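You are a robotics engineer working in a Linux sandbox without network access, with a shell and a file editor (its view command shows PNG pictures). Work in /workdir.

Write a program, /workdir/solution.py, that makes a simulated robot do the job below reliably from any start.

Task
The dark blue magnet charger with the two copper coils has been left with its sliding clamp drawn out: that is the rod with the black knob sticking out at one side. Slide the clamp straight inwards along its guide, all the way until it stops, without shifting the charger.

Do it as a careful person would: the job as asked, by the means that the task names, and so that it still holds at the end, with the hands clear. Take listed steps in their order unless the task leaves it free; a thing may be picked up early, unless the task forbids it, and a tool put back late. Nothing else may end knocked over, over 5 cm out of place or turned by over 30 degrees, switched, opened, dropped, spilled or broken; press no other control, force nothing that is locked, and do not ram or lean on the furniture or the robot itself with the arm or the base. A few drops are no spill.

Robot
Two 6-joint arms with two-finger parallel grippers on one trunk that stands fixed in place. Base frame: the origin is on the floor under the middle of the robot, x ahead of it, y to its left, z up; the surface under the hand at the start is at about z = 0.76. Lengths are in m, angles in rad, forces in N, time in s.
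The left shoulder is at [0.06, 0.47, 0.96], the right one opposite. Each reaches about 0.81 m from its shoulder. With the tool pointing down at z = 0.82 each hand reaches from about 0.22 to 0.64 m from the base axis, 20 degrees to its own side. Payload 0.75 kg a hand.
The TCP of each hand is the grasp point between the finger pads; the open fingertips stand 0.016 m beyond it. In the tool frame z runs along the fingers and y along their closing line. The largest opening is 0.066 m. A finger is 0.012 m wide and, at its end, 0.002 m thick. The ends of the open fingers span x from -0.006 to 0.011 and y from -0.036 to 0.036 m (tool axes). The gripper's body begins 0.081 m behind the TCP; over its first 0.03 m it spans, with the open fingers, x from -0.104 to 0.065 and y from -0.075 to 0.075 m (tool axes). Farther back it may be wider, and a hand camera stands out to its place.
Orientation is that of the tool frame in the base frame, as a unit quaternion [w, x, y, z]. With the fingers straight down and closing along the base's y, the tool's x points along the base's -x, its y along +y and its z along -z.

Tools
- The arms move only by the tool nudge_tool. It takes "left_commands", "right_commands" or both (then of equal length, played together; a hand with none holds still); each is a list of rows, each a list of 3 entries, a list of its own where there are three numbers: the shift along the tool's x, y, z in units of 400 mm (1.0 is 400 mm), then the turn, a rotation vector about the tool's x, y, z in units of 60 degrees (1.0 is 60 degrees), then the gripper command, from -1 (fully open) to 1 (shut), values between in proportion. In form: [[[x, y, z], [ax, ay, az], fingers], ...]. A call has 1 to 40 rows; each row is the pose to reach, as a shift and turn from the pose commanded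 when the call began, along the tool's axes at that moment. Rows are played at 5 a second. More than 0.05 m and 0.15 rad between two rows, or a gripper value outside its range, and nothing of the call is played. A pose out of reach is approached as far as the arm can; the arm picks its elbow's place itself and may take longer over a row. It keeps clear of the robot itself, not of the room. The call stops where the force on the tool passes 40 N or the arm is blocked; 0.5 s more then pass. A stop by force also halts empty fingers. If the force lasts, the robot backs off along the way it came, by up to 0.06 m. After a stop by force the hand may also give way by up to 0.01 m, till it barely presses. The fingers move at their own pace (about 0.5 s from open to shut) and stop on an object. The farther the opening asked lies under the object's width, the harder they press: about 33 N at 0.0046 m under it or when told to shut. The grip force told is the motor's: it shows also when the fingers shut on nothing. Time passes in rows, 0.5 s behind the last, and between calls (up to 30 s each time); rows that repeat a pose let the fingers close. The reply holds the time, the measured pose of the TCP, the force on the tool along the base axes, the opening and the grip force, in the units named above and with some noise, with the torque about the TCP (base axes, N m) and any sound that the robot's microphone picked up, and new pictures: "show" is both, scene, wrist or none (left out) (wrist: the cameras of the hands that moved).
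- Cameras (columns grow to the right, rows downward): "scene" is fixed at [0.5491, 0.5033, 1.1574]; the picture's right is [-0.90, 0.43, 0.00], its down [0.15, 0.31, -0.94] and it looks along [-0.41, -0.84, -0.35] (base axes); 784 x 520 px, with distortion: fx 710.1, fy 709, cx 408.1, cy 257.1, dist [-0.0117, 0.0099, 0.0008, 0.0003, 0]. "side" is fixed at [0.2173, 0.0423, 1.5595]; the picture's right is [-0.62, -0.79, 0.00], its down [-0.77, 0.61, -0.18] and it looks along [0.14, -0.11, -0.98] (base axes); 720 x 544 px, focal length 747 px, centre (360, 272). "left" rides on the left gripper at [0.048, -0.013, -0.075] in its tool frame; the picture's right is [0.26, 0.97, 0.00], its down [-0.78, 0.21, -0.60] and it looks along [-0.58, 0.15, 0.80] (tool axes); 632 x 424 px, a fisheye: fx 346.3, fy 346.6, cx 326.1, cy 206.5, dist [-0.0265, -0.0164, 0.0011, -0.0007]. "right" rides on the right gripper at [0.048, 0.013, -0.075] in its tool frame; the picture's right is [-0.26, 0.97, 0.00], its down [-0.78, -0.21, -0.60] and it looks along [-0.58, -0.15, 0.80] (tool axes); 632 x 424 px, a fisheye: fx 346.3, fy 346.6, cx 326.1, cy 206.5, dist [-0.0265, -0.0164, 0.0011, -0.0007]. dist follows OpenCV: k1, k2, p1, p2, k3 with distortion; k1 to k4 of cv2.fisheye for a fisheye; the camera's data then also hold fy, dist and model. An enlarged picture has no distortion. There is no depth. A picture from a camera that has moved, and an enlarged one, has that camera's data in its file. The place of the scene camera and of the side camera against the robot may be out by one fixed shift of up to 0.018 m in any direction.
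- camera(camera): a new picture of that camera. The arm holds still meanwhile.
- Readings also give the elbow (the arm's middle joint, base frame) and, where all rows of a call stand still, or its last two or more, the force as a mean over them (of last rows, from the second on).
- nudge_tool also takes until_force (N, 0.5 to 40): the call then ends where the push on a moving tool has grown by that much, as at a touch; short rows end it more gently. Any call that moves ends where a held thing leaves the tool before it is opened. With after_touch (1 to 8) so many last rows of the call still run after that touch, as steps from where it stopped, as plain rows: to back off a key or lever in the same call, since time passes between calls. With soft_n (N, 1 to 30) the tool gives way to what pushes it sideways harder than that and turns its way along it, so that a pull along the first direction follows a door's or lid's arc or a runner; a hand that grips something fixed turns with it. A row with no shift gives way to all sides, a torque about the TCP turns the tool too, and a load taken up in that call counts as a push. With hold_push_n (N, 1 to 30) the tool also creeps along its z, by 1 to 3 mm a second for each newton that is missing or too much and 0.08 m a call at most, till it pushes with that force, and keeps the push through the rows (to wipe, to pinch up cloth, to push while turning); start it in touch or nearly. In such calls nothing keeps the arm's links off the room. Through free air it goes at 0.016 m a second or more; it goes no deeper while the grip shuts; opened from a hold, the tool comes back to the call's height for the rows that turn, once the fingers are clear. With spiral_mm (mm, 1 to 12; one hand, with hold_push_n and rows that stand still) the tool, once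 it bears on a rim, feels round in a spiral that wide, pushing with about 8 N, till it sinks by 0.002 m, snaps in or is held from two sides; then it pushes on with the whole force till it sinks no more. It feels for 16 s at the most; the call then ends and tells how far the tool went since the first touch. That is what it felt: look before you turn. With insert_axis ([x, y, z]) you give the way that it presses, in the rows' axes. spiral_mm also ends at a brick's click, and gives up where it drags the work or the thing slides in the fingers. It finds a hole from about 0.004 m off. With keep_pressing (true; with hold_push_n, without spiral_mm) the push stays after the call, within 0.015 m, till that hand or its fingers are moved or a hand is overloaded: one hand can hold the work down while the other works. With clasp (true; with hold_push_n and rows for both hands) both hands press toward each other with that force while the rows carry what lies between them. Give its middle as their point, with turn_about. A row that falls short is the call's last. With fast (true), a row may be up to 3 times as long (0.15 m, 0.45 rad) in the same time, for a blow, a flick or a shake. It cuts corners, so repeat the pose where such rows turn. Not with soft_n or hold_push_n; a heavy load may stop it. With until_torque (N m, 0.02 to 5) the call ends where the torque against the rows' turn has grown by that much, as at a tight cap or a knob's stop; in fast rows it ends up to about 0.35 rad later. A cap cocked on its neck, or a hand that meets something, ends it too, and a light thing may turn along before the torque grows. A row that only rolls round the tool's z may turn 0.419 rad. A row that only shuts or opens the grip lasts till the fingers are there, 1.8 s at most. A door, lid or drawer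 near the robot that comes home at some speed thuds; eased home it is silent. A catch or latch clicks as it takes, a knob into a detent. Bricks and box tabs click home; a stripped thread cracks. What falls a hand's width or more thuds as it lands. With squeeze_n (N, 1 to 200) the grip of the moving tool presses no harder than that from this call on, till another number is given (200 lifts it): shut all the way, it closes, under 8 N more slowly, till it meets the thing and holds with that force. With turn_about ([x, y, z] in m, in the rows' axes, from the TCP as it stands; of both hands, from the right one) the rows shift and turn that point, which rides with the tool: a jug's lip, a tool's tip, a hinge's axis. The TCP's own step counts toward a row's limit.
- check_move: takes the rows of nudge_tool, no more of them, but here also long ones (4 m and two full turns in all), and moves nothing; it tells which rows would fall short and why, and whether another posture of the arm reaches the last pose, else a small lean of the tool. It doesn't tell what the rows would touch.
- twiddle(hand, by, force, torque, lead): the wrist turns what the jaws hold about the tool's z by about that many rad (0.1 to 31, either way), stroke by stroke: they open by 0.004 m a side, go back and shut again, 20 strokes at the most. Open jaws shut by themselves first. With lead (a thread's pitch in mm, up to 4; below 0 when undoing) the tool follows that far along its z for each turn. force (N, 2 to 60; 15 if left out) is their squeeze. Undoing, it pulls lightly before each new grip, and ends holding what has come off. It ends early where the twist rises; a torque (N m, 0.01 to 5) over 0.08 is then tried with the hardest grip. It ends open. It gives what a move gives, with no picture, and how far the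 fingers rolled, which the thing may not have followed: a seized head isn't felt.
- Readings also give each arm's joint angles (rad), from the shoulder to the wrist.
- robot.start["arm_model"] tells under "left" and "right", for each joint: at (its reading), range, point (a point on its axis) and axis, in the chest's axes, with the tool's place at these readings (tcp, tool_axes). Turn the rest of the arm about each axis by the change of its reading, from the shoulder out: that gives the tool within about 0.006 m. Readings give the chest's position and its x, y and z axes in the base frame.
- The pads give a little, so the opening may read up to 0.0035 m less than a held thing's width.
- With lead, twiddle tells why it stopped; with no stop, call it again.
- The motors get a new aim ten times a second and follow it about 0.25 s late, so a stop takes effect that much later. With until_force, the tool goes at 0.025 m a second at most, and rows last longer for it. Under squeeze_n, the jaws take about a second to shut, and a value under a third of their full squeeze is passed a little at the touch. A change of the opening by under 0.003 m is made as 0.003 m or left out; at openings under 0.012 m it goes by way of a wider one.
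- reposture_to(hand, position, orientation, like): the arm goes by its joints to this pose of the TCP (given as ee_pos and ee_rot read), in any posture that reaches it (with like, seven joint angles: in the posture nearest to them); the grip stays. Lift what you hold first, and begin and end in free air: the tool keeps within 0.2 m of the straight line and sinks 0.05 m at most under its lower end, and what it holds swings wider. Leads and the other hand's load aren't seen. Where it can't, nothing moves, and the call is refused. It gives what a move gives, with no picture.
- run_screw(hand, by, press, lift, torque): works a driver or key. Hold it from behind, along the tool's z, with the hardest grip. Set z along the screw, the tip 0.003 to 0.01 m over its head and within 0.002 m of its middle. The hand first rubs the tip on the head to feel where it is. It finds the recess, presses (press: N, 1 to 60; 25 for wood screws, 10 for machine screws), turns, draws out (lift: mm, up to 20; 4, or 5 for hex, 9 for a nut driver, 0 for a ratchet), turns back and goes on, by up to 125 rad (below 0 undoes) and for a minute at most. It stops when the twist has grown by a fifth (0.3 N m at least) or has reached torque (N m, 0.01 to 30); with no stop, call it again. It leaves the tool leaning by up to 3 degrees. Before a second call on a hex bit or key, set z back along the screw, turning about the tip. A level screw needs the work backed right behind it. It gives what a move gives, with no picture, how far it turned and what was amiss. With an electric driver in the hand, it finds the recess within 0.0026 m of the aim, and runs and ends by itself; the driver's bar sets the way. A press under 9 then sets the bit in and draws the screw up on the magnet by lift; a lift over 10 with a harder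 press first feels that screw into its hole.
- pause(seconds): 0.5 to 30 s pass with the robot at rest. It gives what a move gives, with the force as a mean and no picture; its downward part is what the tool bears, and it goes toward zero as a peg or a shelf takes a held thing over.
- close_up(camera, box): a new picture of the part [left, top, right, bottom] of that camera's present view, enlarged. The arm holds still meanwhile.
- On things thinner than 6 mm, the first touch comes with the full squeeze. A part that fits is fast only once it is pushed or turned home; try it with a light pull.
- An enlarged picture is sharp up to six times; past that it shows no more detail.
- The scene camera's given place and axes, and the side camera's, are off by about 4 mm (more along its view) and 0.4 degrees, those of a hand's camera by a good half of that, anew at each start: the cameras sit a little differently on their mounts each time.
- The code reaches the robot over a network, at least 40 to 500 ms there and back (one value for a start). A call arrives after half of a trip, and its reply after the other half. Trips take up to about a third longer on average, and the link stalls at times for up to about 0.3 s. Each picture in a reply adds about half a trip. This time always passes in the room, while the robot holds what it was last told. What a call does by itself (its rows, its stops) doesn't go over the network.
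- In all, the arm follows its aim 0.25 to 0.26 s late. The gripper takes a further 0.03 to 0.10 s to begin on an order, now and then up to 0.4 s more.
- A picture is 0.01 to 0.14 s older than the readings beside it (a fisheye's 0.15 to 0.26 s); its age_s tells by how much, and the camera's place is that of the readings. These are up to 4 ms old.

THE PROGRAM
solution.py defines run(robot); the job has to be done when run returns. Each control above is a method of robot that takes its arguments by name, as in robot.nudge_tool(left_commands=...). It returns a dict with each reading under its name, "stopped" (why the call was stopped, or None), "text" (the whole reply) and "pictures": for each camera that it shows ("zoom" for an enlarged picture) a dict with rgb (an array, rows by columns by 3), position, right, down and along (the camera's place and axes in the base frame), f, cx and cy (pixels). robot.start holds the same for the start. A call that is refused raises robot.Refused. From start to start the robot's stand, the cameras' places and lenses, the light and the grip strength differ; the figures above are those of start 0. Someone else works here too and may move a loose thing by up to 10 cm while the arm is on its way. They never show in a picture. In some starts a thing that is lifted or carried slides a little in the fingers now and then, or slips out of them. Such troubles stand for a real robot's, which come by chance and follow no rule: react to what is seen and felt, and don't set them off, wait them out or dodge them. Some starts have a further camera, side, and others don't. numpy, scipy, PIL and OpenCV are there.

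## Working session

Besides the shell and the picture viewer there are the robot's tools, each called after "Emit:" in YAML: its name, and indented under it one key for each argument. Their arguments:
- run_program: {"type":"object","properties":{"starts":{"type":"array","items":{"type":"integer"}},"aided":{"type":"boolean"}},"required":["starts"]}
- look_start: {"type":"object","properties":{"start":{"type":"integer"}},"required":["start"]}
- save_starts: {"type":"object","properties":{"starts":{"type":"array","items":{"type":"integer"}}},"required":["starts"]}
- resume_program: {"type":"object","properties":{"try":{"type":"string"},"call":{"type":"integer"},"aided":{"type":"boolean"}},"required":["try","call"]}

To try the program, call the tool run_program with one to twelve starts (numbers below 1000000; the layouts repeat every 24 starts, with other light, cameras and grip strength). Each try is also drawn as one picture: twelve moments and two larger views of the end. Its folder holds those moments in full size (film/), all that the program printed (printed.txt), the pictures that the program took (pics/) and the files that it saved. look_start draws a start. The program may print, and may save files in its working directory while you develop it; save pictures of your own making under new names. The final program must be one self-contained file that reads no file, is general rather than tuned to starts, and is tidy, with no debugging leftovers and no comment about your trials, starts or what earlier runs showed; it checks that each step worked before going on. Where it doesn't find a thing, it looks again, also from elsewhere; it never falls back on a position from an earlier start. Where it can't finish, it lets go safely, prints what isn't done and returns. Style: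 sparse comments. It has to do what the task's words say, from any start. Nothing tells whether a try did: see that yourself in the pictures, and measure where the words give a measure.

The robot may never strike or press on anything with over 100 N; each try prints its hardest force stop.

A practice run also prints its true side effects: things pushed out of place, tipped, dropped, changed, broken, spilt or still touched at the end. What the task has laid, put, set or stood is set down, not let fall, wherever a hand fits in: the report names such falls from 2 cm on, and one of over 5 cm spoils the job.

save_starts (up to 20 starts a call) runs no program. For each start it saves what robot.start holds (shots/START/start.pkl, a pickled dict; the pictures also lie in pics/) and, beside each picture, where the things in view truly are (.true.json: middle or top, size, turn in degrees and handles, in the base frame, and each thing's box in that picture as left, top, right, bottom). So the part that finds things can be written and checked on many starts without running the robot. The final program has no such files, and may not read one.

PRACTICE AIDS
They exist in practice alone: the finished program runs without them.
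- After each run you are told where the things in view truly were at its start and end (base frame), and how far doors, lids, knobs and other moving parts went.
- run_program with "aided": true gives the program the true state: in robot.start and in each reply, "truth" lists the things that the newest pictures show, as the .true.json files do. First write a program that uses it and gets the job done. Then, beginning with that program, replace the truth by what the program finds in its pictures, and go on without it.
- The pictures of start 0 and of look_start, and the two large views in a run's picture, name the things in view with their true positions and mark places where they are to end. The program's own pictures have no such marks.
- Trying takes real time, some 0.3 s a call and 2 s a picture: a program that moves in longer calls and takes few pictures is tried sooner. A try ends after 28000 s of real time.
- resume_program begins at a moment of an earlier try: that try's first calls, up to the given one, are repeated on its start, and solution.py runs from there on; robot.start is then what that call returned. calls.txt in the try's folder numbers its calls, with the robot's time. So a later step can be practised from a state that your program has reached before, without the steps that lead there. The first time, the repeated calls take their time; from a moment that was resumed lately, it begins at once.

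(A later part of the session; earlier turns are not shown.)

View /workdir/dev/a.png

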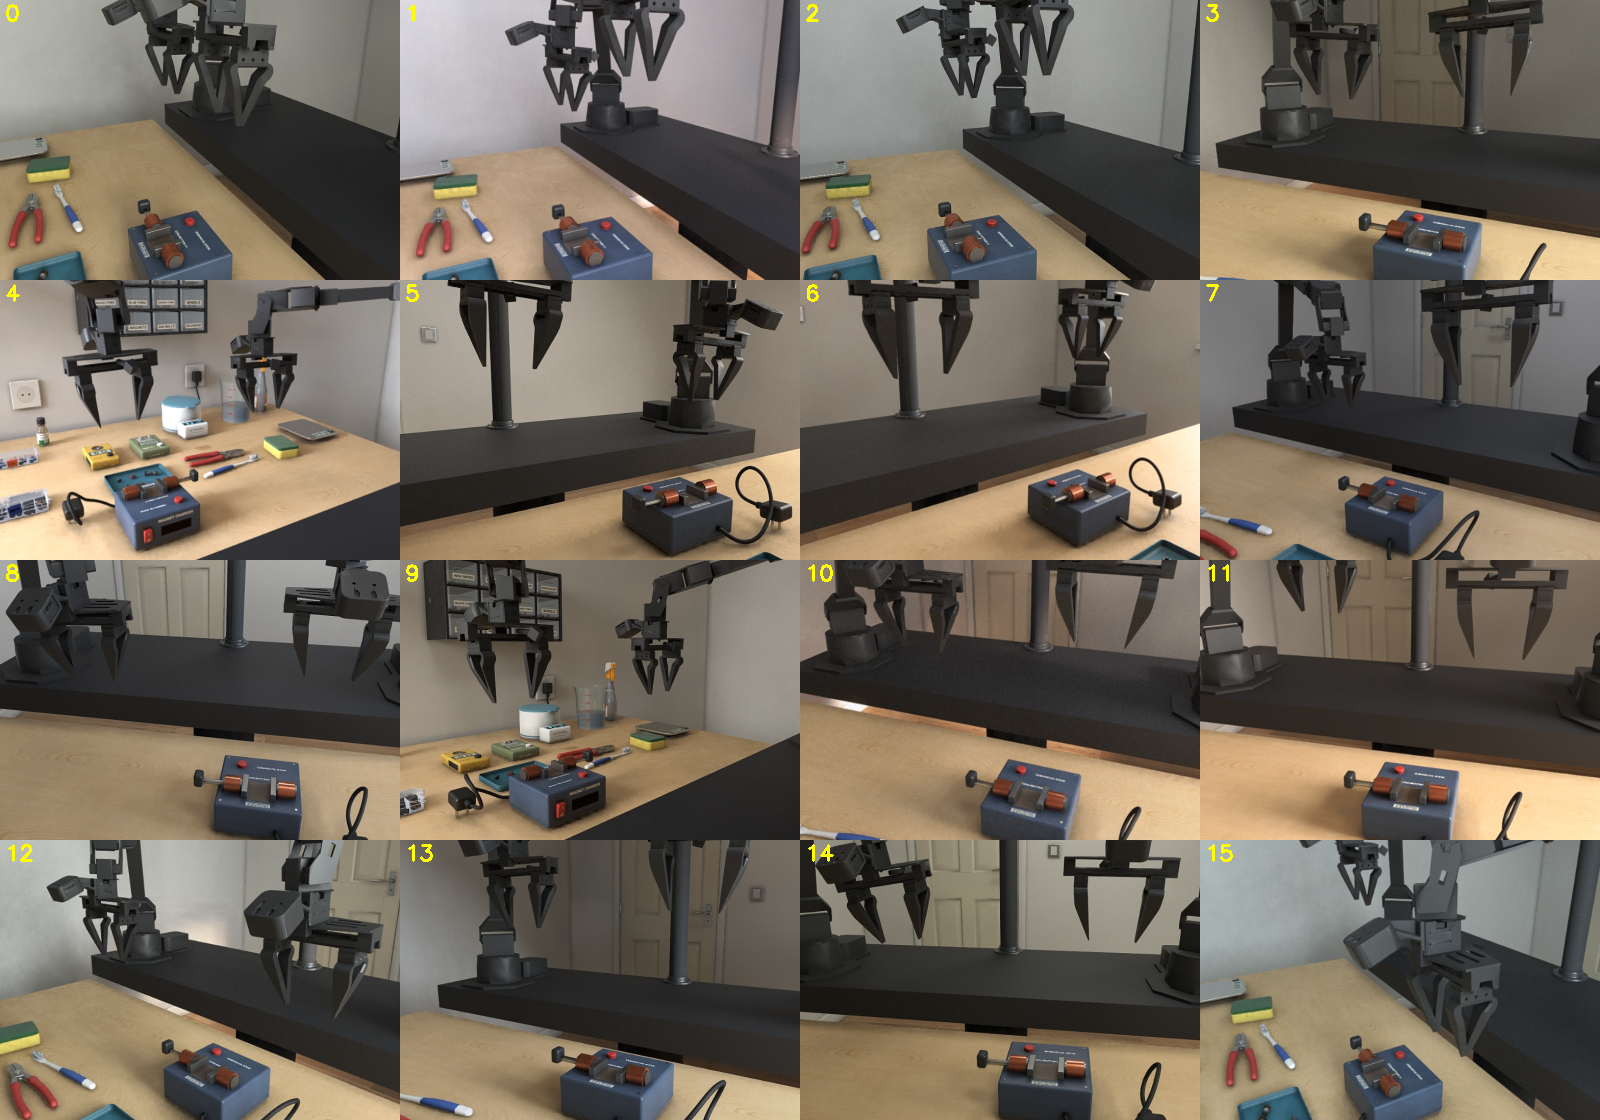

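View /workdir/dev/b.png

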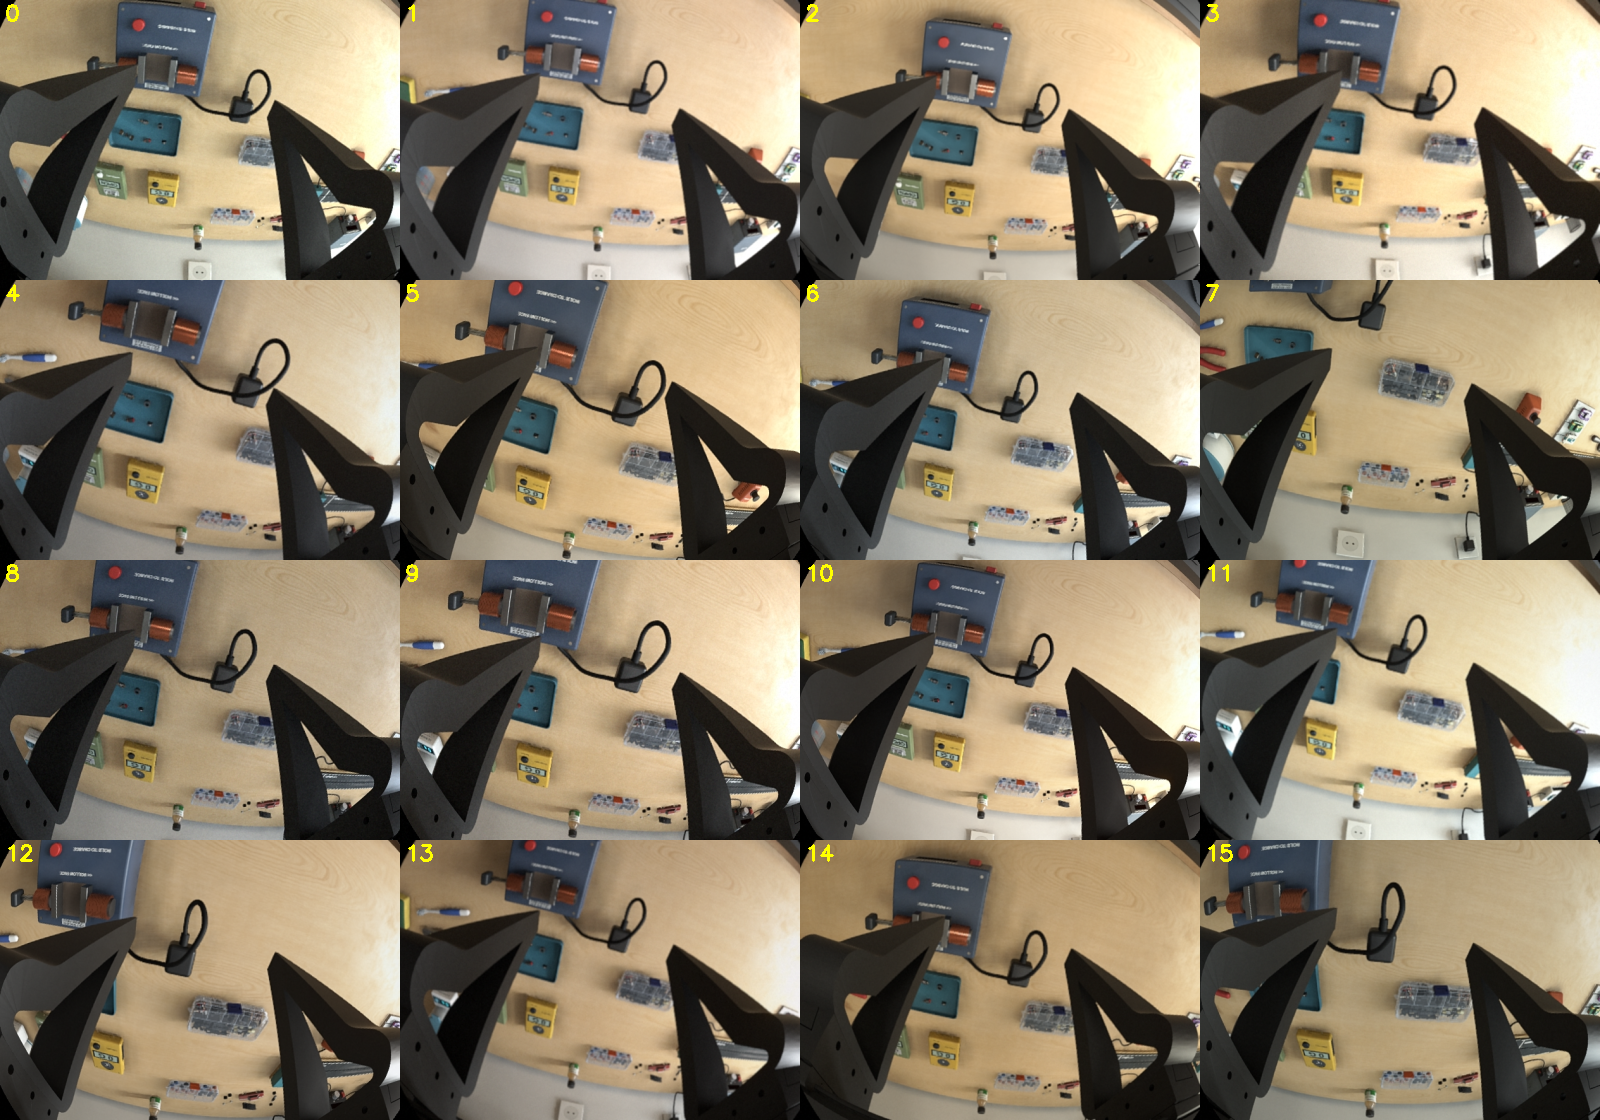

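View /workdir/dev/c.png

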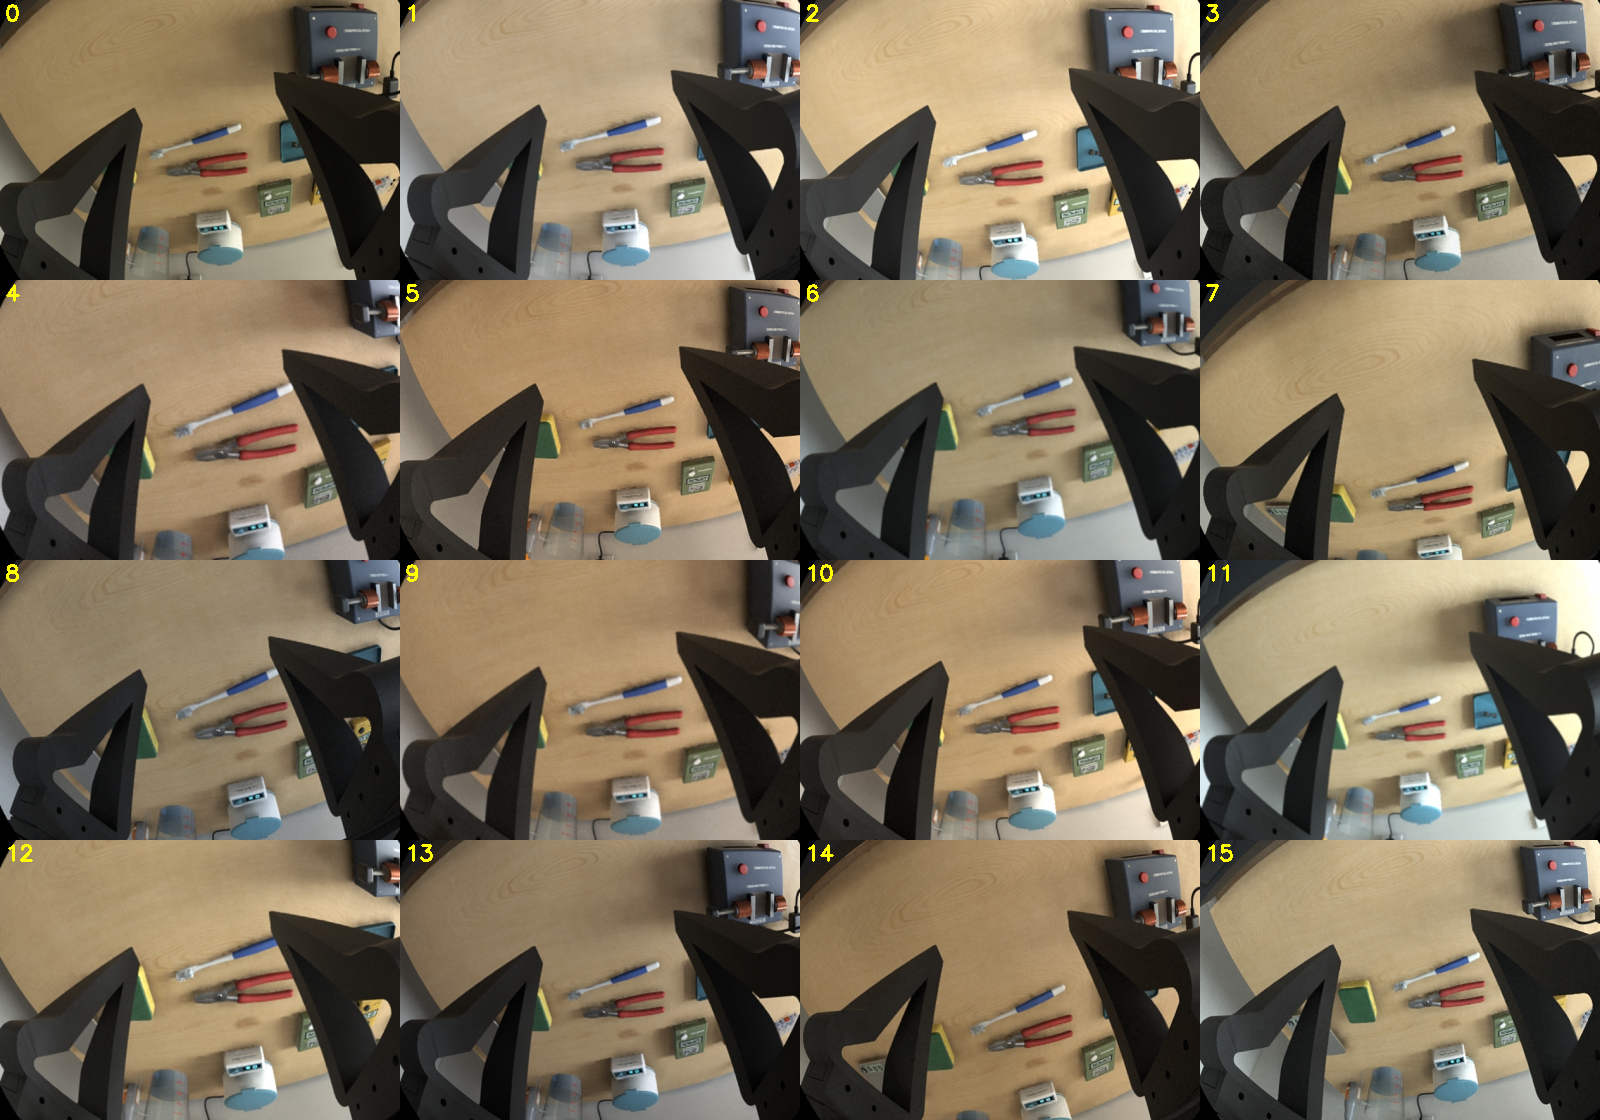

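```bash
cd /workdir; cat > dev/base.py <<'E'
import numpy as np, cv2, pickle
from scipy.spatial.transform import Rotation as Rot

def quat_R(q): return Rot.from_quat([q[1],q[2],q[3],q[0]]).as_matrix()
def down(yaw=0.,pitch=0.):
    return Rot.from_euler('z',yaw,degrees=True).as_matrix()@Rot.from_euler('y',pitch,degrees=True).as_matrix()@np.diag([-1.,1,-1])
class Arm:
    def __init__(s,robot,side):
        s.r=robot;s.side=side;s.last=robot.start;s.g=-1.
        s.cp,s.cR=s.pose()
    def pose(s): return np.array(s.last[s.side+'_ee_pos']),quat_R(s.last[s.side+'_ee_rot'])
    def force(s): return np.array(s.last[s.side+'_wrist_force'])
    def go(s,p=None,R=None,g=None,step=0.03,hold=1,**kw):
        p=s.cp if p is None else np.array(p,float); R=s.cR if R is None else R
        if g is not None: s.g=g
        d=s.cR.T@(p-s.cp); w=Rot.from_matrix(s.cR.T@R).as_rotvec()
        n=int(max(1,np.ceil(np.linalg.norm(d)/step),np.ceil(np.linalg.norm(w)/0.13)))
        rows=[[list(d*min(i/n,1)/.4),list(w*min(i/n,1)/(np.pi/3)),s.g] for i in range(1,n+1+hold)]
        s.last=s.r.nudge_tool(**{s.side+'_commands':rows},**kw)
        s.cp,s.cR=p,R
        P,Q=s.pose()
        print(s.side,'t',s.last['time'],'cmd',p.round(4),'err',((P-p)*1000).round(1),'rot',np.degrees(Rot.from_matrix(Q@R.T).as_rotvec()).round(1),'F',s.force(),'open',s.last[s.side+'_opening'],s.last[s.side+'_grip_force'],s.last['stopped'])
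        return s.last
def truth(r,name):
    t=r['truth']
    t=t['things'] if isinstance(t,dict) else t
    for x in t:
        if x['name']==name: return x
E
cat dev/base.py > solution.py; cat >> solution.py <<'E'
def run(robot):
    print(robot.start['truth'])
    k=np.array(truth(robot.start,'magnet charger clamp')['handles'][0])
    L=Arm(robot,'left');R=Arm(robot,'right')
    out=[]
    L.go(L.cp+[0,0.15,0.05])
    def shot(cams=('right',)):
        for c in cams:
            r=robot.camera(camera=c); out.append((c,r))
    shot(('scene','side'))
    r=robot.close_up(camera='side',box=[170,170,350,390]); print(r['text']); out.append(('zs',r))
    print({a:b for a,b in r['pictures']['zoom'].items() if a!='rgb'})
    R.go(k+[-0.08,0,0.14],down(0)); shot()
    R.go(k+[-0.06,0.03,0.10],down(0,15)); shot()
    R.go(k+[0,-0.06,0.14],down(90)); shot()
    print(R.last['text'])
    R.go(k+[0,-0.04,0.08],down(90)); shot()
    r=robot.close_up(camera='right',box=[150,0,480,240]); print(r['text']); out.append(('zr',r))
    print({a:b for a,b in r['pictures']['zoom'].items() if a!='rgb'})
    R.go(k+[0,-0.02,0.04],down(90)); shot(('right','scene'))
    R.go(k+[0,-0.04,0.14],down(90))
    pickle.dump(out,open('out.pkl','wb'))
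E
```

```text
(no output)
```

Emit:
run_program:
  starts: [0]
  aided: true

```text
start 0: the program ran to its end; ended at 18 s after 17 calls; force stops 0; side effects: none; picture: runs/003_start0/film.png
truly, at the start (base frame, m): magnet charger clamp middle [0.414, -0.001, 0.827], slid to 0.0 (shut 0.03, open 0.0); charge button middle [0.356, 0.028, 0.821], slid to -0.0 (shut 0.0, open 0.003); magnet charger switch middle [0.324, 0.102, 0.789], turned to 8.0 degrees (shut 8.0, open -8.0); magnet charger middle [0.39, 0.06, 0.799], turned -90.0 degrees; magnet charger cord middle [0.45, 0.174, 0.803]; magnet charger plug middle [0.477, 0.2, 0.781], turned -90.0 degrees; parts brush middle [0.53, -0.21, 0.768], turned -82.0 degrees; split tyre middle [0.555, 0.065, 0.767], turned -90.0 degrees; scorched armature middle [0.549, 0.032, 0.768], turned -98.0 degrees; pliers middle [0.592, -0.2, 0.768], turned -96.0 degrees; parts tray middle [0.575, 0.03, 0.767], turned -90.0 degrees; chipped motor magnet middle [0.593, 0.075, 0.768], turned -90.0 degrees; motor armature middle [0.596, 0.038, 0.768], turned -70.0 degrees; motor armature middle [0.564, 0.245, 0.765], turned 165.0 degrees; motor armature middle [0.56, 0.253, 0.765], turned -165.0 degrees; rear wheelset middle [0.588, -0.005, 0.769], turned -115.0 degrees
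truly, at the end (base frame, m): magnet charger clamp middle [0.414, -0.001, 0.827], slid to 0.0 (shut 0.03, open 0.0); charge button middle [0.356, 0.028, 0.821], slid to -0.0 (shut 0.0, open 0.003); magnet charger middle [0.39, 0.06, 0.799], turned -90.0 degrees; magnet charger switch middle [0.324, 0.102, 0.789], turned to 8.0 degrees (shut 8.0, open -8.0); scorched armature middle [0.549, 0.032, 0.768], turned -98.0 degrees; parts brush middle [0.53, -0.21, 0.768], turned -82.0 degrees; rear wheelset middle [0.588, -0.005, 0.769], turned -115.0 degrees; parts tray middle [0.575, 0.03, 0.767], turned -90.0 degrees; split tyre middle [0.555, 0.065, 0.767], turned -90.0 degrees; pliers middle [0.592, -0.2, 0.768], turned -96.0 degrees; motor armature middle [0.596, 0.038, 0.768], turned -70.0 degrees; magnet charger cord middle [0.45, 0.174, 0.803]; chipped motor magnet middle [0.593, 0.075, 0.768], turned -90.0 degrees; magnet charger plug middle [0.477, 0.2, 0.781], turned -90.0 degrees; armature tester button middle [0.712, -0.08, 0.787], slid to -0.0 (shut 0.0, open 0.003); parts box latch middle [0.545, 0.3, 0.782], turned to 13.0 degrees (shut 0.0, open 110.0)
truly, parts that move: magnet charger clamp slides from 30 (shut) to 0 (open) mm: 0 at the start, 0 to 0 on the way, 0 at the end; charge button slides from 0 (shut) to 3 (open) mm: -0 at the start, -0 to -0 on the way, -0 at the end; magnet charger switch turns from 8 (shut) to -8 (open) degrees: 8 at the start, 8 to 8 on the way, 8 at the end; parts box lid turns from 0 (shut) to 172 (open) degrees: 6.8 at the start, 6.8 to 6.8 on the way, 6.8 at the end; armature tester button slides from 0 (shut) to 3 (open) mm: -0 at the start, -0 to -0 on the way, -0 at the end; parts box latch turns from 0 (shut) to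 110 (open) degrees: 13 at the start, 13 to 13 on the way, 13 at the end; gauss meter button slides from 0 (shut) to 3 (open) mm: -0 at the start, -0 to -0 on the way, -0 at the end
759, 0.771]}, {'name': 'motor armature', 'centre': [0.56, 0.253, 0.765], 'size': [0.023, 0.009, 0.009], 'yaw': -165.0, 'tilt': 59, 'foot_top_z': [0.759, 0.771]}, {'name': 'rear wheelset', 'centre': [0.588, -0.005, 0.769], 'size': [0.032, 0.011, 0.011], 'yaw': -115.0, 'tilt': 11, 'foot_top_z': [0.763, 0.776]}]
left t 2.1 cmd [0.3347 0.265  1.075 ] err [ 3.  -2.1 -4.7] rot [0.2 0.7 0.1] F [ 12.5 -10.8   3.5] open 0.066 0.1 None
2.47 times; it has an f, cx and cy of its own
{'position': array([0.2173, 0.0423, 1.5595]), 'right': array([-0.6187, -0.7857,  0.    ]), 'down': array([-0.7724,  0.6082, -0.1829]), 'along': array([ 0.1437, -0.1132, -0.9831]), 'f': 1847.9, 'cx': 607.3, 'cy': 252.2, 'age_s': 0.116}
right t 5.0 cmd [ 0.334 -0.035  0.972] err [-0.3 -1.9  3. ] rot [ 0.  -0.2 -0.1] F [-13.  -20.9  -7. ] open 0.066 0.0 None
right t 7.1 cmd [ 0.354 -0.005  0.932] err [-0.8  0.6  2.9] rot [ 0.1 -0.5  0.1] F [-17.3 -23.4  -5.7] open 0.066 0.2 None
right t 11.0 cmd [ 0.414 -0.095  0.972] err [ -1.2   1.5 -12.9] rot [-1.2  1.1  0. ] F [18.4 22.1  3.6] open 0.066 0.0 None
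time: 11.0
left_ee_pos: [0.3369, 0.264, 1.071]
left_ee_rot: [-0.011, 0.0, 1.0, 0.006]
left_wrist_force: [8.1, -7.5, 2.2]
left_torque: [-0.08, -0.15, 0.05]
left_opening: 0.066
left_grip_force: 0.0
left_joint angles: [0.639, -0.031, 0.0, 1.573, 0.003, 1.625, 0.639]
left_elbow: [0.0998, 0.4401, 1.262]
right_ee_pos: [0.4128, -0.0935, 0.9591]
right_ee_rot: [0.014, 0.707, -0.707, 0.001]
right_wrist_force: [18.4, 22.1, 3.6]
right_torque: [-0.19, 0.33, -0.06]
right_opening: 0.066
right_grip_force: 0.0
right_joint angles: [0.819, 0.616, 0.0, 0.991, 0.0, 1.562, -0.752]
right_elbow: [0.2121, -0.3081, 1.17]
right joints allow a turn about the tool's z of: [3.665, -2.269]
chest position: [-0.0001, -0.0001, 0.96]
chest axes: [[1.0, 0.0, 0.0], [0.0, 1.0, 0.0], [0.0, 0.0, 1.0]]
right t 12.9 cmd [ 0.414 -0.075  0.912] err [ 1.9 -1.5  8.2] rot [ 0.5 -0.5  0. ] F [2.2 2.1 6. ] open 0.066 0.0 None
1.47 times; it has an f, cx and cy of its own
{'position': array([ 0.4032, -0.1256,  0.9945]), 'right': array([-0.9666,  0.256 , -0.0062]), 'down': array([0.2004, 0.7712, 0.6042]), 'along': array([ 0.1595,  0.5828, -0.7968]), 'f': 510.3, 'cx': 342.5, 'cy': 489.2, 'age_s': 0.203}
right t 15.0 cmd [ 0.414 -0.055  0.872] err [ 0.7 -3.1  3.5] rot [-0.2  0.   0.1] F [-14.4 -19.1  -0.3] open 0.066 0.1 None
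right t 17.4 cmd [ 0.414 -0.075  0.972] err [ -1.1  -0.5 -17.6] rot [-1.5  1.4 -0.2] F [-2.2 -0.8 -7.9] open 0.066 0.0 None
```

```bash
cd /workdir; ls runs/003_start0 runs/003_start0/pics; cat runs/003_start0/calls.txt | cut -c1-200
```

```text
runs/003_start0:
calls.txt
film
film.png
out.pkl
pics
printed.txt
solution.py

runs/003_start0/pics:
000_left.json
000_left.png
000_right.json
000_right.png
000_scene.json
000_scene.png
000_side.json
000_side.png
002_scene.json
002_scene.png
003_side.json
003_side.png
004_zoom.json
004_zoom.png
006_right.json
006_right.png
008_right.json
008_right.png
011_right.json
011_right.png
013_right.json
013_right.png
014_zoom.json
014_zoom.png
016_right.json
016_right.png
017_scene.json
017_scene.png
1 2.1 s nudge_tool
2 2.4 s camera
3 2.8 s camera
4 3.1 s close_up
5 5.0 s nudge_tool
6 5.3 s camera
7 7.1 s nudge_tool
8 7.3 s camera
9 11.0 s nudge_tool
10 11.2 s camera
11 12.9 s nudge_tool
12 13.2 s camera
13 13.5 s close_up
14 15.0 s nudge_tool
15 15.2 s camera
16 15.6 s camera
17 17.4 s nudge_tool
```

View /workdir/runs/003_start0/film.png

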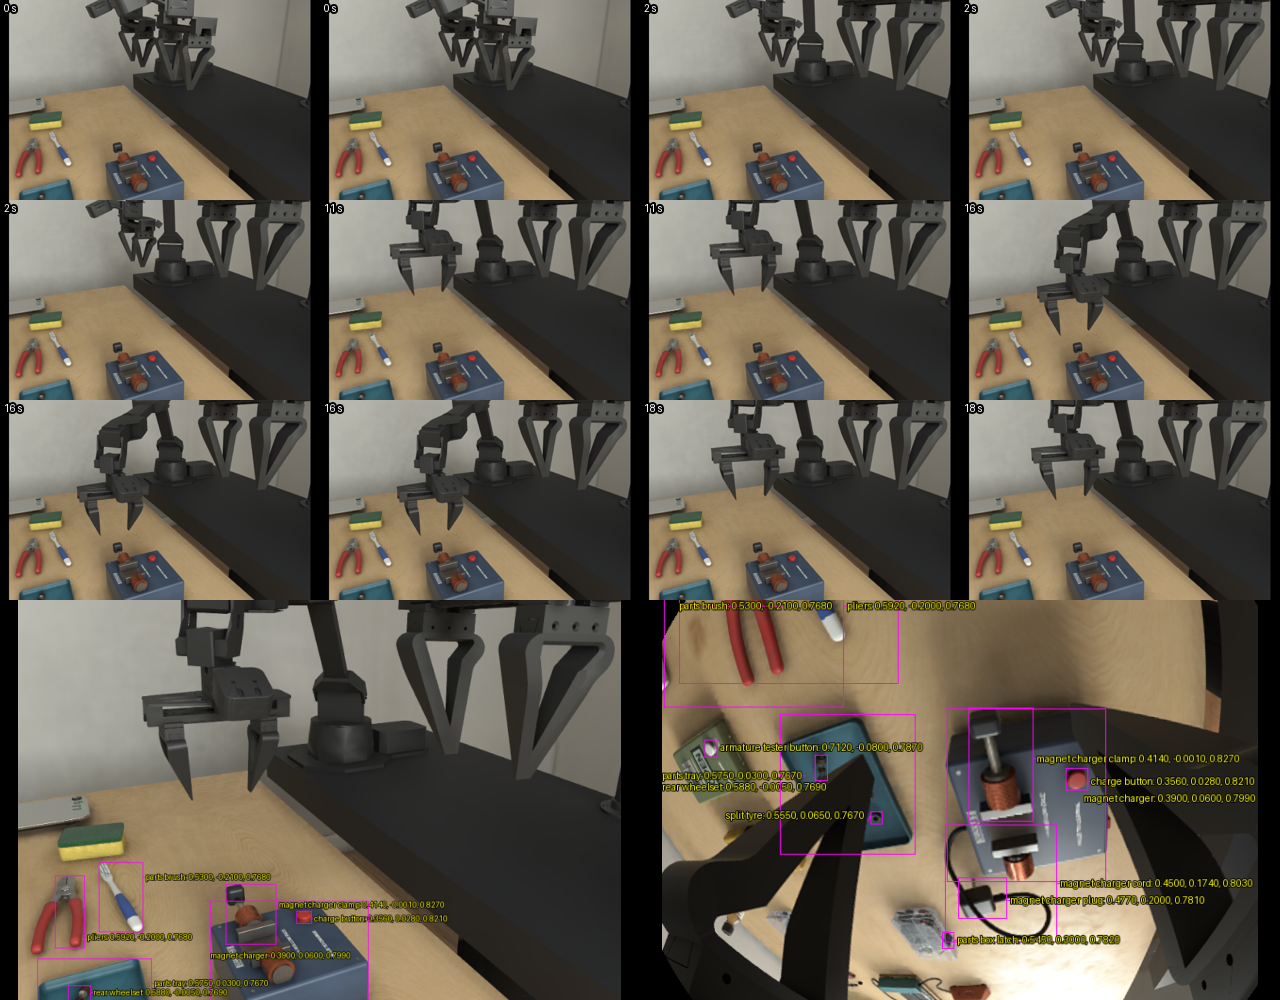

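```bash
cd /workdir; python3 -c "
import cv2,numpy as np
d='runs/003_start0/pics/'
ims=[cv2.imread(d+f) for f in ['006_right.png','008_right.png','011_right.png','013_right.png','016_right.png','014_zoom.png']]
ims=[cv2.resize(i,(790,530),interpolation=cv2.INTER_CUBIC) for i in ims]
cv2.imwrite('dev/a.png',np.vstack([np.hstack(ims[i:i+2]) for i in (0,2,4)]))
"
```

```text
(no output)
```

View /workdir/dev/a.png

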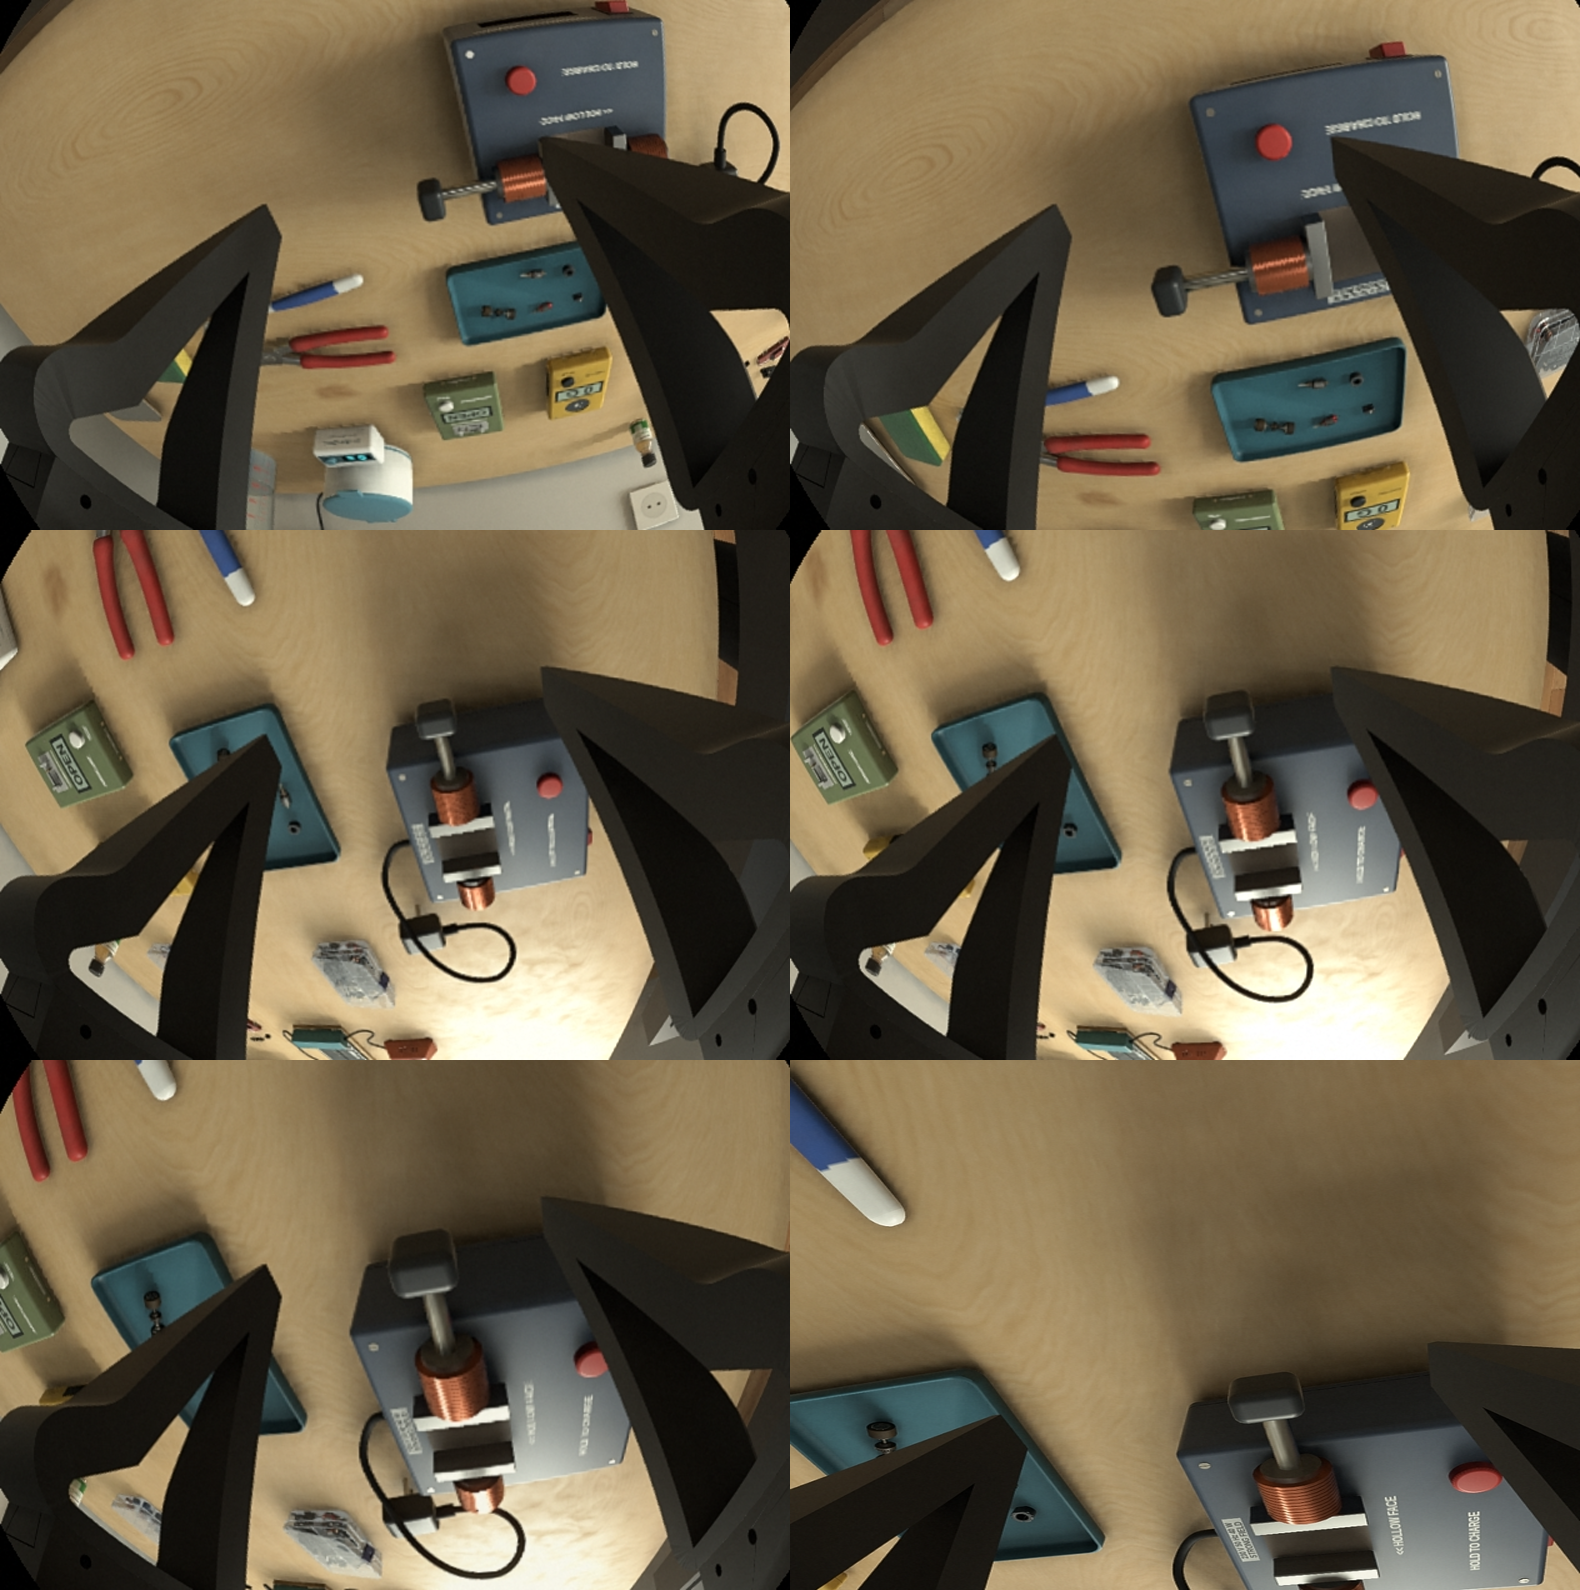

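View /workdir/runs/003_start0/pics/004_zoom.png

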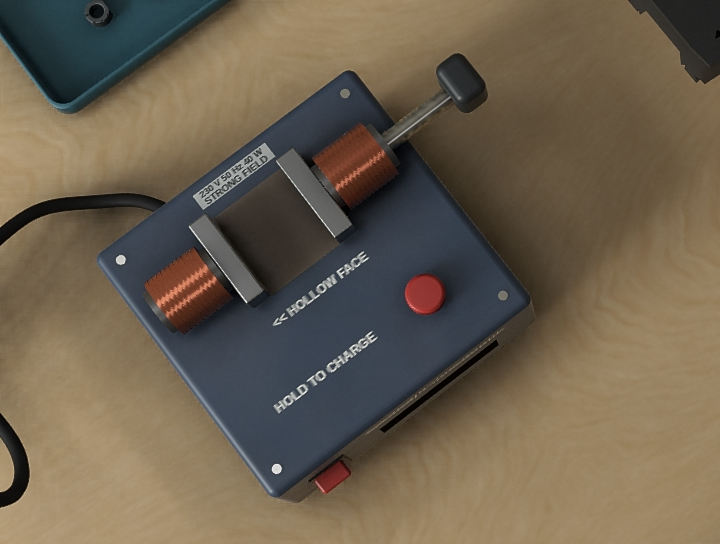

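```bash
cd /workdir; cat dev/base.py > solution.py; cat >> solution.py <<'E'
def run(robot):
    k=np.array(truth(robot.start,'magnet charger clamp')['handles'][0])
    L=Arm(robot,'left');R=Arm(robot,'right')
    out=[]
    L.go(L.cp+[0,0.15,0.05])
    def shot(cams=('right',)):
        for c in cams:
            r=robot.camera(camera=c); out.append((c,r))
            a=truth(r,'magnet charger clamp');b=truth(r,'magnet charger')
            print('   ',a and (a['now'],a['centre']),b and (b['centre'],b['yaw']))
    R.go(k+[-0.02,-0.03,0.14],down(0,15),g=1); shot()
    R.go(k+[0,-0.03,0.06],down(0,15)); shot()
    R.go(k+[0,-0.03,0.008],down(0,15),step=0.01); shot(('right','scene'))
    for y in np.arange(-0.02,0.0401,0.004):
        R.go(k+[0,y,0.008],step=0.002); shot()
    R.go(k+[0,0,0.008],step=0.01); shot()
    R.go(k+[-0.03,0,0.1]); shot()
    pickle.dump(out,open('out.pkl','wb'))
E
```

```text
(no output)
```

Emit:
run_program:
  starts: [3]
  aided: true

```text
start 3: the program ran to its end; ended at 37 s after 44 calls; force stops 0; side effects: none; picture: runs/004_start3/film.png
truly, at the start (base frame, m): magnet charger clamp middle [0.414, -0.001, 0.827], slid to 0.0 (shut 0.03, open 0.0); charge button middle [0.356, 0.028, 0.821], slid to -0.0 (shut 0.0, open 0.003); magnet charger switch middle [0.324, 0.102, 0.789], turned to 8.0 degrees (shut 8.0, open -8.0); magnet charger middle [0.39, 0.06, 0.799], turned -90.0 degrees; magnet charger cord middle [0.451, 0.173, 0.803]; magnet charger plug middle [0.477, 0.2, 0.781], turned -90.0 degrees; parts brush middle [0.53, -0.21, 0.768], turned -82.0 degrees; split tyre middle [0.555, 0.065, 0.767], turned -90.0 degrees; scorched armature middle [0.549, 0.032, 0.768], turned -98.0 degrees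; pliers middle [0.592, -0.2, 0.768], turned -96.0 degrees; parts tray middle [0.575, 0.03, 0.767], turned -90.0 degrees; chipped motor magnet middle [0.593, 0.075, 0.768], turned -90.0 degrees; parts box latch middle [0.545, 0.3, 0.782], turned to 13.0 degrees (shut 0.0, open 110.0); motor armature middle [0.596, 0.038, 0.768], turned -70.0 degrees; rear wheelset middle [0.588, -0.005, 0.769], turned -115.0 degrees; brush holder middle [0.588, 0.245, 0.769], turned -90.0 degrees
truly, at the end (base frame, m): magnet charger clamp middle [0.414, 0.029, 0.827], slid to 0.03 (shut 0.03, open 0.0); charge button middle [0.356, 0.028, 0.821], slid to -0.0 (shut 0.0, open 0.003); magnet charger middle [0.39, 0.06, 0.799], turned -90.0 degrees; magnet charger switch middle [0.324, 0.102, 0.789], turned to 8.0 degrees (shut 8.0, open -8.0); scorched armature middle [0.549, 0.032, 0.768], turned -98.0 degrees; parts brush middle [0.53, -0.21, 0.768], turned -82.0 degrees; split tyre middle [0.555, 0.065, 0.767], turned -90.0 degrees; rear wheelset middle [0.588, -0.005, 0.769], turned -115.0 degrees; parts tray middle [0.575, 0.03, 0.767], turned -90.0 degrees; magnet charger cord middle [0.451, 0.173, 0.803]; motor armature middle [0.596, 0.038, 0.768], turned -70.0 degrees; pliers middle [0.592, -0.2, 0.768], turned -96.0 degrees; chipped motor magnet middle [0.593, 0.075, 0.768], turned -90.0 degrees; magnet charger plug middle [0.477, 0.2, 0.781], turned -90.0 degrees; parts box latch middle [0.545, 0.3, 0.782], turned to 13.0 degrees (shut 0.0, open 110.0); armature tester button middle [0.712, -0.08, 0.787], slid to -0.0 (shut 0.0, open 0.003)
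truly, parts that move: magnet charger clamp slides from 30 (shut) to 0 (open) mm: 0 at the start, 0 to 30 on the way, 30 at the end; charge button slides from 0 (shut) to 3 (open) mm: -0 at the start, -0 to -0 on the way, -0 at the end; magnet charger switch turns from 8 (shut) to -8 (open) degrees: 8 at the start, 8 to 8 on the way, 8 at the end; parts box latch turns from 0 (shut) to 110 (open) degrees: 13 at the start, 13 to 13 on the way, 13 at the end; parts box lid turns from 0 (shut) to 172 (open) degrees: 6.8 at the start, 6.8 to 6.8 on the way, 6.8 at the end; armature tester button slides from 0 (shut) to 3 (open) mm: -0 at the start, -0 to -0 on the way, -0 at the end; gauss meter button slides from 0 (shut) to 3 (open) mm: -0 at the start, -0 to -0 on the way, -0 at the end
0.0 24.6 None
    (0.0038, [0.414, 0.003, 0.827]) ([0.39, 0.06, 0.799], -90.0)
right t 17.8 cmd [ 0.414 -0.035  0.84 ] err [ 3.3 -1.7  3.6] rot [-0.1 -0.4 -0.1] F [-21.8 -24.7   0.4] open 0.0 24.7 None
    (0.0078, [0.414, 0.007, 0.827]) ([0.39, 0.06, 0.799], -90.0)
right t 19.3 cmd [ 0.414 -0.031  0.84 ] err [ 3.6 -1.7  3.8] rot [-0.1 -0.3 -0.1] F [-11.6 -14.9   1.4] open 0.0 25.7 None
    (0.0109, [0.414, 0.01, 0.827]) ([0.39, 0.06, 0.799], -90.0)
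right t 20.7 cmd [ 0.414 -0.027  0.84 ] err [ 3.2 -0.2 11.6] rot [ 0.7 -0.9  0. ] F [-14.  -15.    3.7] open 0.0 24.4 None
    (0.0126, [0.414, 0.011, 0.827]) ([0.39, 0.06, 0.799], -90.0)
right t 22.0 cmd [ 0.414 -0.023  0.84 ] err [ 2.  -3.5 10.4] rot [ 0.3 -0.6 -0. ] F [-2.1 -4.1  6.4] open 0.0 24.9 None
    (0.0132, [0.414, 0.012, 0.827]) ([0.39, 0.06, 0.799], -90.0)
right t 23.6 cmd [ 0.414 -0.019  0.84 ] err [ 2.3 -5.3  8.9] rot [ 0.9 -0.9 -0.1] F [ 0.2 -1.9  6.6] open 0.0 24.9 None
    (0.0154, [0.414, 0.014, 0.827]) ([0.39, 0.06, 0.799], -90.0)
right t 25.1 cmd [ 0.414 -0.015  0.84 ] err [ 0.5 -7.6  4.3] rot [ 0.8 -0.6 -0.3] F [ 1.1 -0.7  4.8] open 0.0 24.6 None
    (0.0195, [0.414, 0.018, 0.827]) ([0.39, 0.06, 0.799], -90.0)
right t 26.5 cmd [ 0.414 -0.011  0.84 ] err [ -0.1 -10.4   3.5] rot [ 0.9 -0.7 -0.5] F [ 0.5 -2.2  4.5] open 0.0 25.2 None
    (0.0214, [0.414, 0.02, 0.827]) ([0.39, 0.06, 0.799], -90.0)
right t 28.2 cmd [ 0.414 -0.007  0.84 ] err [ -1.4 -12.3   2.3] rot [ 0.9 -0.9 -0.2] F [ 0.7 -0.9  5.6] open 0.0 25.1 None
    (0.0238, [0.414, 0.023, 0.827]) ([0.39, 0.06, 0.799], -90.0)
right t 29.6 cmd [ 0.414 -0.003  0.84 ] err [ -1.6 -15.1   1.9] rot [ 1.  -1.  -0.6] F [ 1.9 -0.9  4.3] open 0.0 24.6 None
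    (0.0252, [0.414, 0.024, 0.827]) ([0.39, 0.06, 0.799], -90.0)
right t 31.3 cmd [0.414 0.001 0.84 ] err [ -5.1 -15.5   1.5] rot [ 1.  -1.2 -0.4] F [ 1.3 -0.9  4.7] open 0.0 25.3 None
    (0.0289, [0.414, 0.028, 0.827]) ([0.39, 0.06, 0.799], -90.0)
right t 32.7 cmd [0.414 0.005 0.84 ] err [ -5.2 -18.6   1.5] rot [ 1.2 -1.2 -0.6] F [ 1.7 -1.9  4.9] open 0.0 25.2 None
    (0.03, [0.414, 0.029, 0.827]) ([0.39, 0.06, 0.799], -90.0)
right t 34.6 cmd [ 0.414 -0.035  0.84 ] err [-14.9 -17.  -20.4] rot [-0.   0.4 -0.2] F [21.5 25.1 -3.8] open 0.0 24.6 None
    (0.03, [0.414, 0.029, 0.827]) ([0.39, 0.06, 0.799], -90.0)
right t 36.4 cmd [ 0.384 -0.035  0.932] err [-11.6 -20.4 -18.8] rot [-0.  -0.1 -0.3] F [10.3  9.9 -3.6] open 0.0 25.2 None
    (0.03, [0.414, 0.029, 0.827]) ([0.39, 0.06, 0.799], -90.0)
```

```bash
cd /workdir; head -22 runs/004_start3/printed.txt; python3 -c "
import cv2,numpy as np,glob
fs=sorted(glob.glob('runs/004_start3/pics/*_right.png'))
print(len(fs))
ims=[cv2.imread(fs[i]) for i in [1,2,3,6,9,11,15,19,21]]
cv2.imwrite('dev/a.png',np.vstack([np.hstack(ims[i:i+3]) for i in (0,3,6)]))
"
```

```text
left t 2.0 cmd [0.3319 0.2738 1.0736] err [ 1.  -3.9 -3.4] rot [0.1 0.6 0. ] F [11.3 -9.6  4.1] open 0.066 0.1 None
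right t 3.8 cmd [ 0.394 -0.065  0.972] err [1.3 2.3 2.8] rot [ 0.  -0.4  0.3] F [-22.7 -23.   -8.6] open 0.0 24.6 None
    (0.0, [0.414, -0.001, 0.827]) ([0.39, 0.06, 0.799], -90.0)
right t 5.4 cmd [ 0.414 -0.065  0.892] err [1.5 4.6 8.2] rot [ 0.4 -0.4  0.1] F [0.2 1.4 5.5] open 0.0 25.1 None
    (0.0, [0.414, -0.001, 0.827]) ([0.39, 0.06, 0.799], -90.0)
right t 7.7 cmd [ 0.414 -0.065  0.84 ] err [0.5 2.3 5.7] rot [ 0.4 -0.4  0.1] F [6.  6.2 5.4] open 0.0 24.8 None
    (0.0, [0.414, -0.001, 0.827]) ([0.39, 0.06, 0.799], -90.0)
    (0.0, [0.414, -0.001, 0.827]) ([0.39, 0.06, 0.799], -90.0)
right t 9.9 cmd [ 0.414 -0.055  0.84 ] err [ 0.4 -1.5  3.3] rot [ 0.1 -0.3  0.1] F [-21.3 -23.2  -0.6] open 0.0 24.7 None
    (0.0, [0.414, -0.001, 0.827]) ([0.39, 0.06, 0.799], -90.0)
right t 11.6 cmd [ 0.414 -0.051  0.84 ] err [ 1.5 -0.2  4.2] rot [ 0.1 -0.3  0.1] F [-21.3 -25.   -0.8] open 0.0 24.8 None
    (0.0, [0.414, -0.001, 0.827]) ([0.39, 0.06, 0.799], -90.0)
right t 13.3 cmd [ 0.414 -0.047  0.84 ] err [ 1.7 -1.5  4.1] rot [ 0.  -0.3  0.1] F [-23.2 -24.6  -1.1] open 0.0 24.6 None
    (0.0, [0.414, -0.001, 0.827]) ([0.39, 0.06, 0.799], -90.0)
right t 14.7 cmd [ 0.414 -0.043  0.84 ] err [ 2.7 -1.8  3.6] rot [ 0.  -0.3  0. ] F [-23.  -24.4   0.7] open 0.0 24.5 None
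    (0.0, [0.414, -0.001, 0.827]) ([0.39, 0.06, 0.799], -90.0)
right t 16.2 cmd [ 0.414 -0.039  0.84 ] err [ 2.8 -1.7  3.6] rot [-0.1 -0.3 -0.1] F [-10.9 -13.8   3.3] open 0.0 24.6 None
    (0.0038, [0.414, 0.003, 0.827]) ([0.39, 0.06, 0.799], -90.0)
right t 17.8 cmd [ 0.414 -0.035  0.84 ] err [ 3.3 -1.7  3.6] rot [-0.1 -0.4 -0.1] F [-21.8 -24.7   0.4] open 0.0 24.7 None
    (0.0078, [0.414, 0.007, 0.827]) ([0.39, 0.06, 0.799], -90.0)
right t 19.3 cmd [ 0.414 -0.031  0.84 ] err [ 3.6 -1.7  3.8] rot [-0.1 -0.3 -0.1] F [-11.6 -14.9   1.4] open 0.0 25.7 None
    (0.0109, [0.414, 0.01, 0.827]) ([0.39, 0.06, 0.799], -90.0)
22
```

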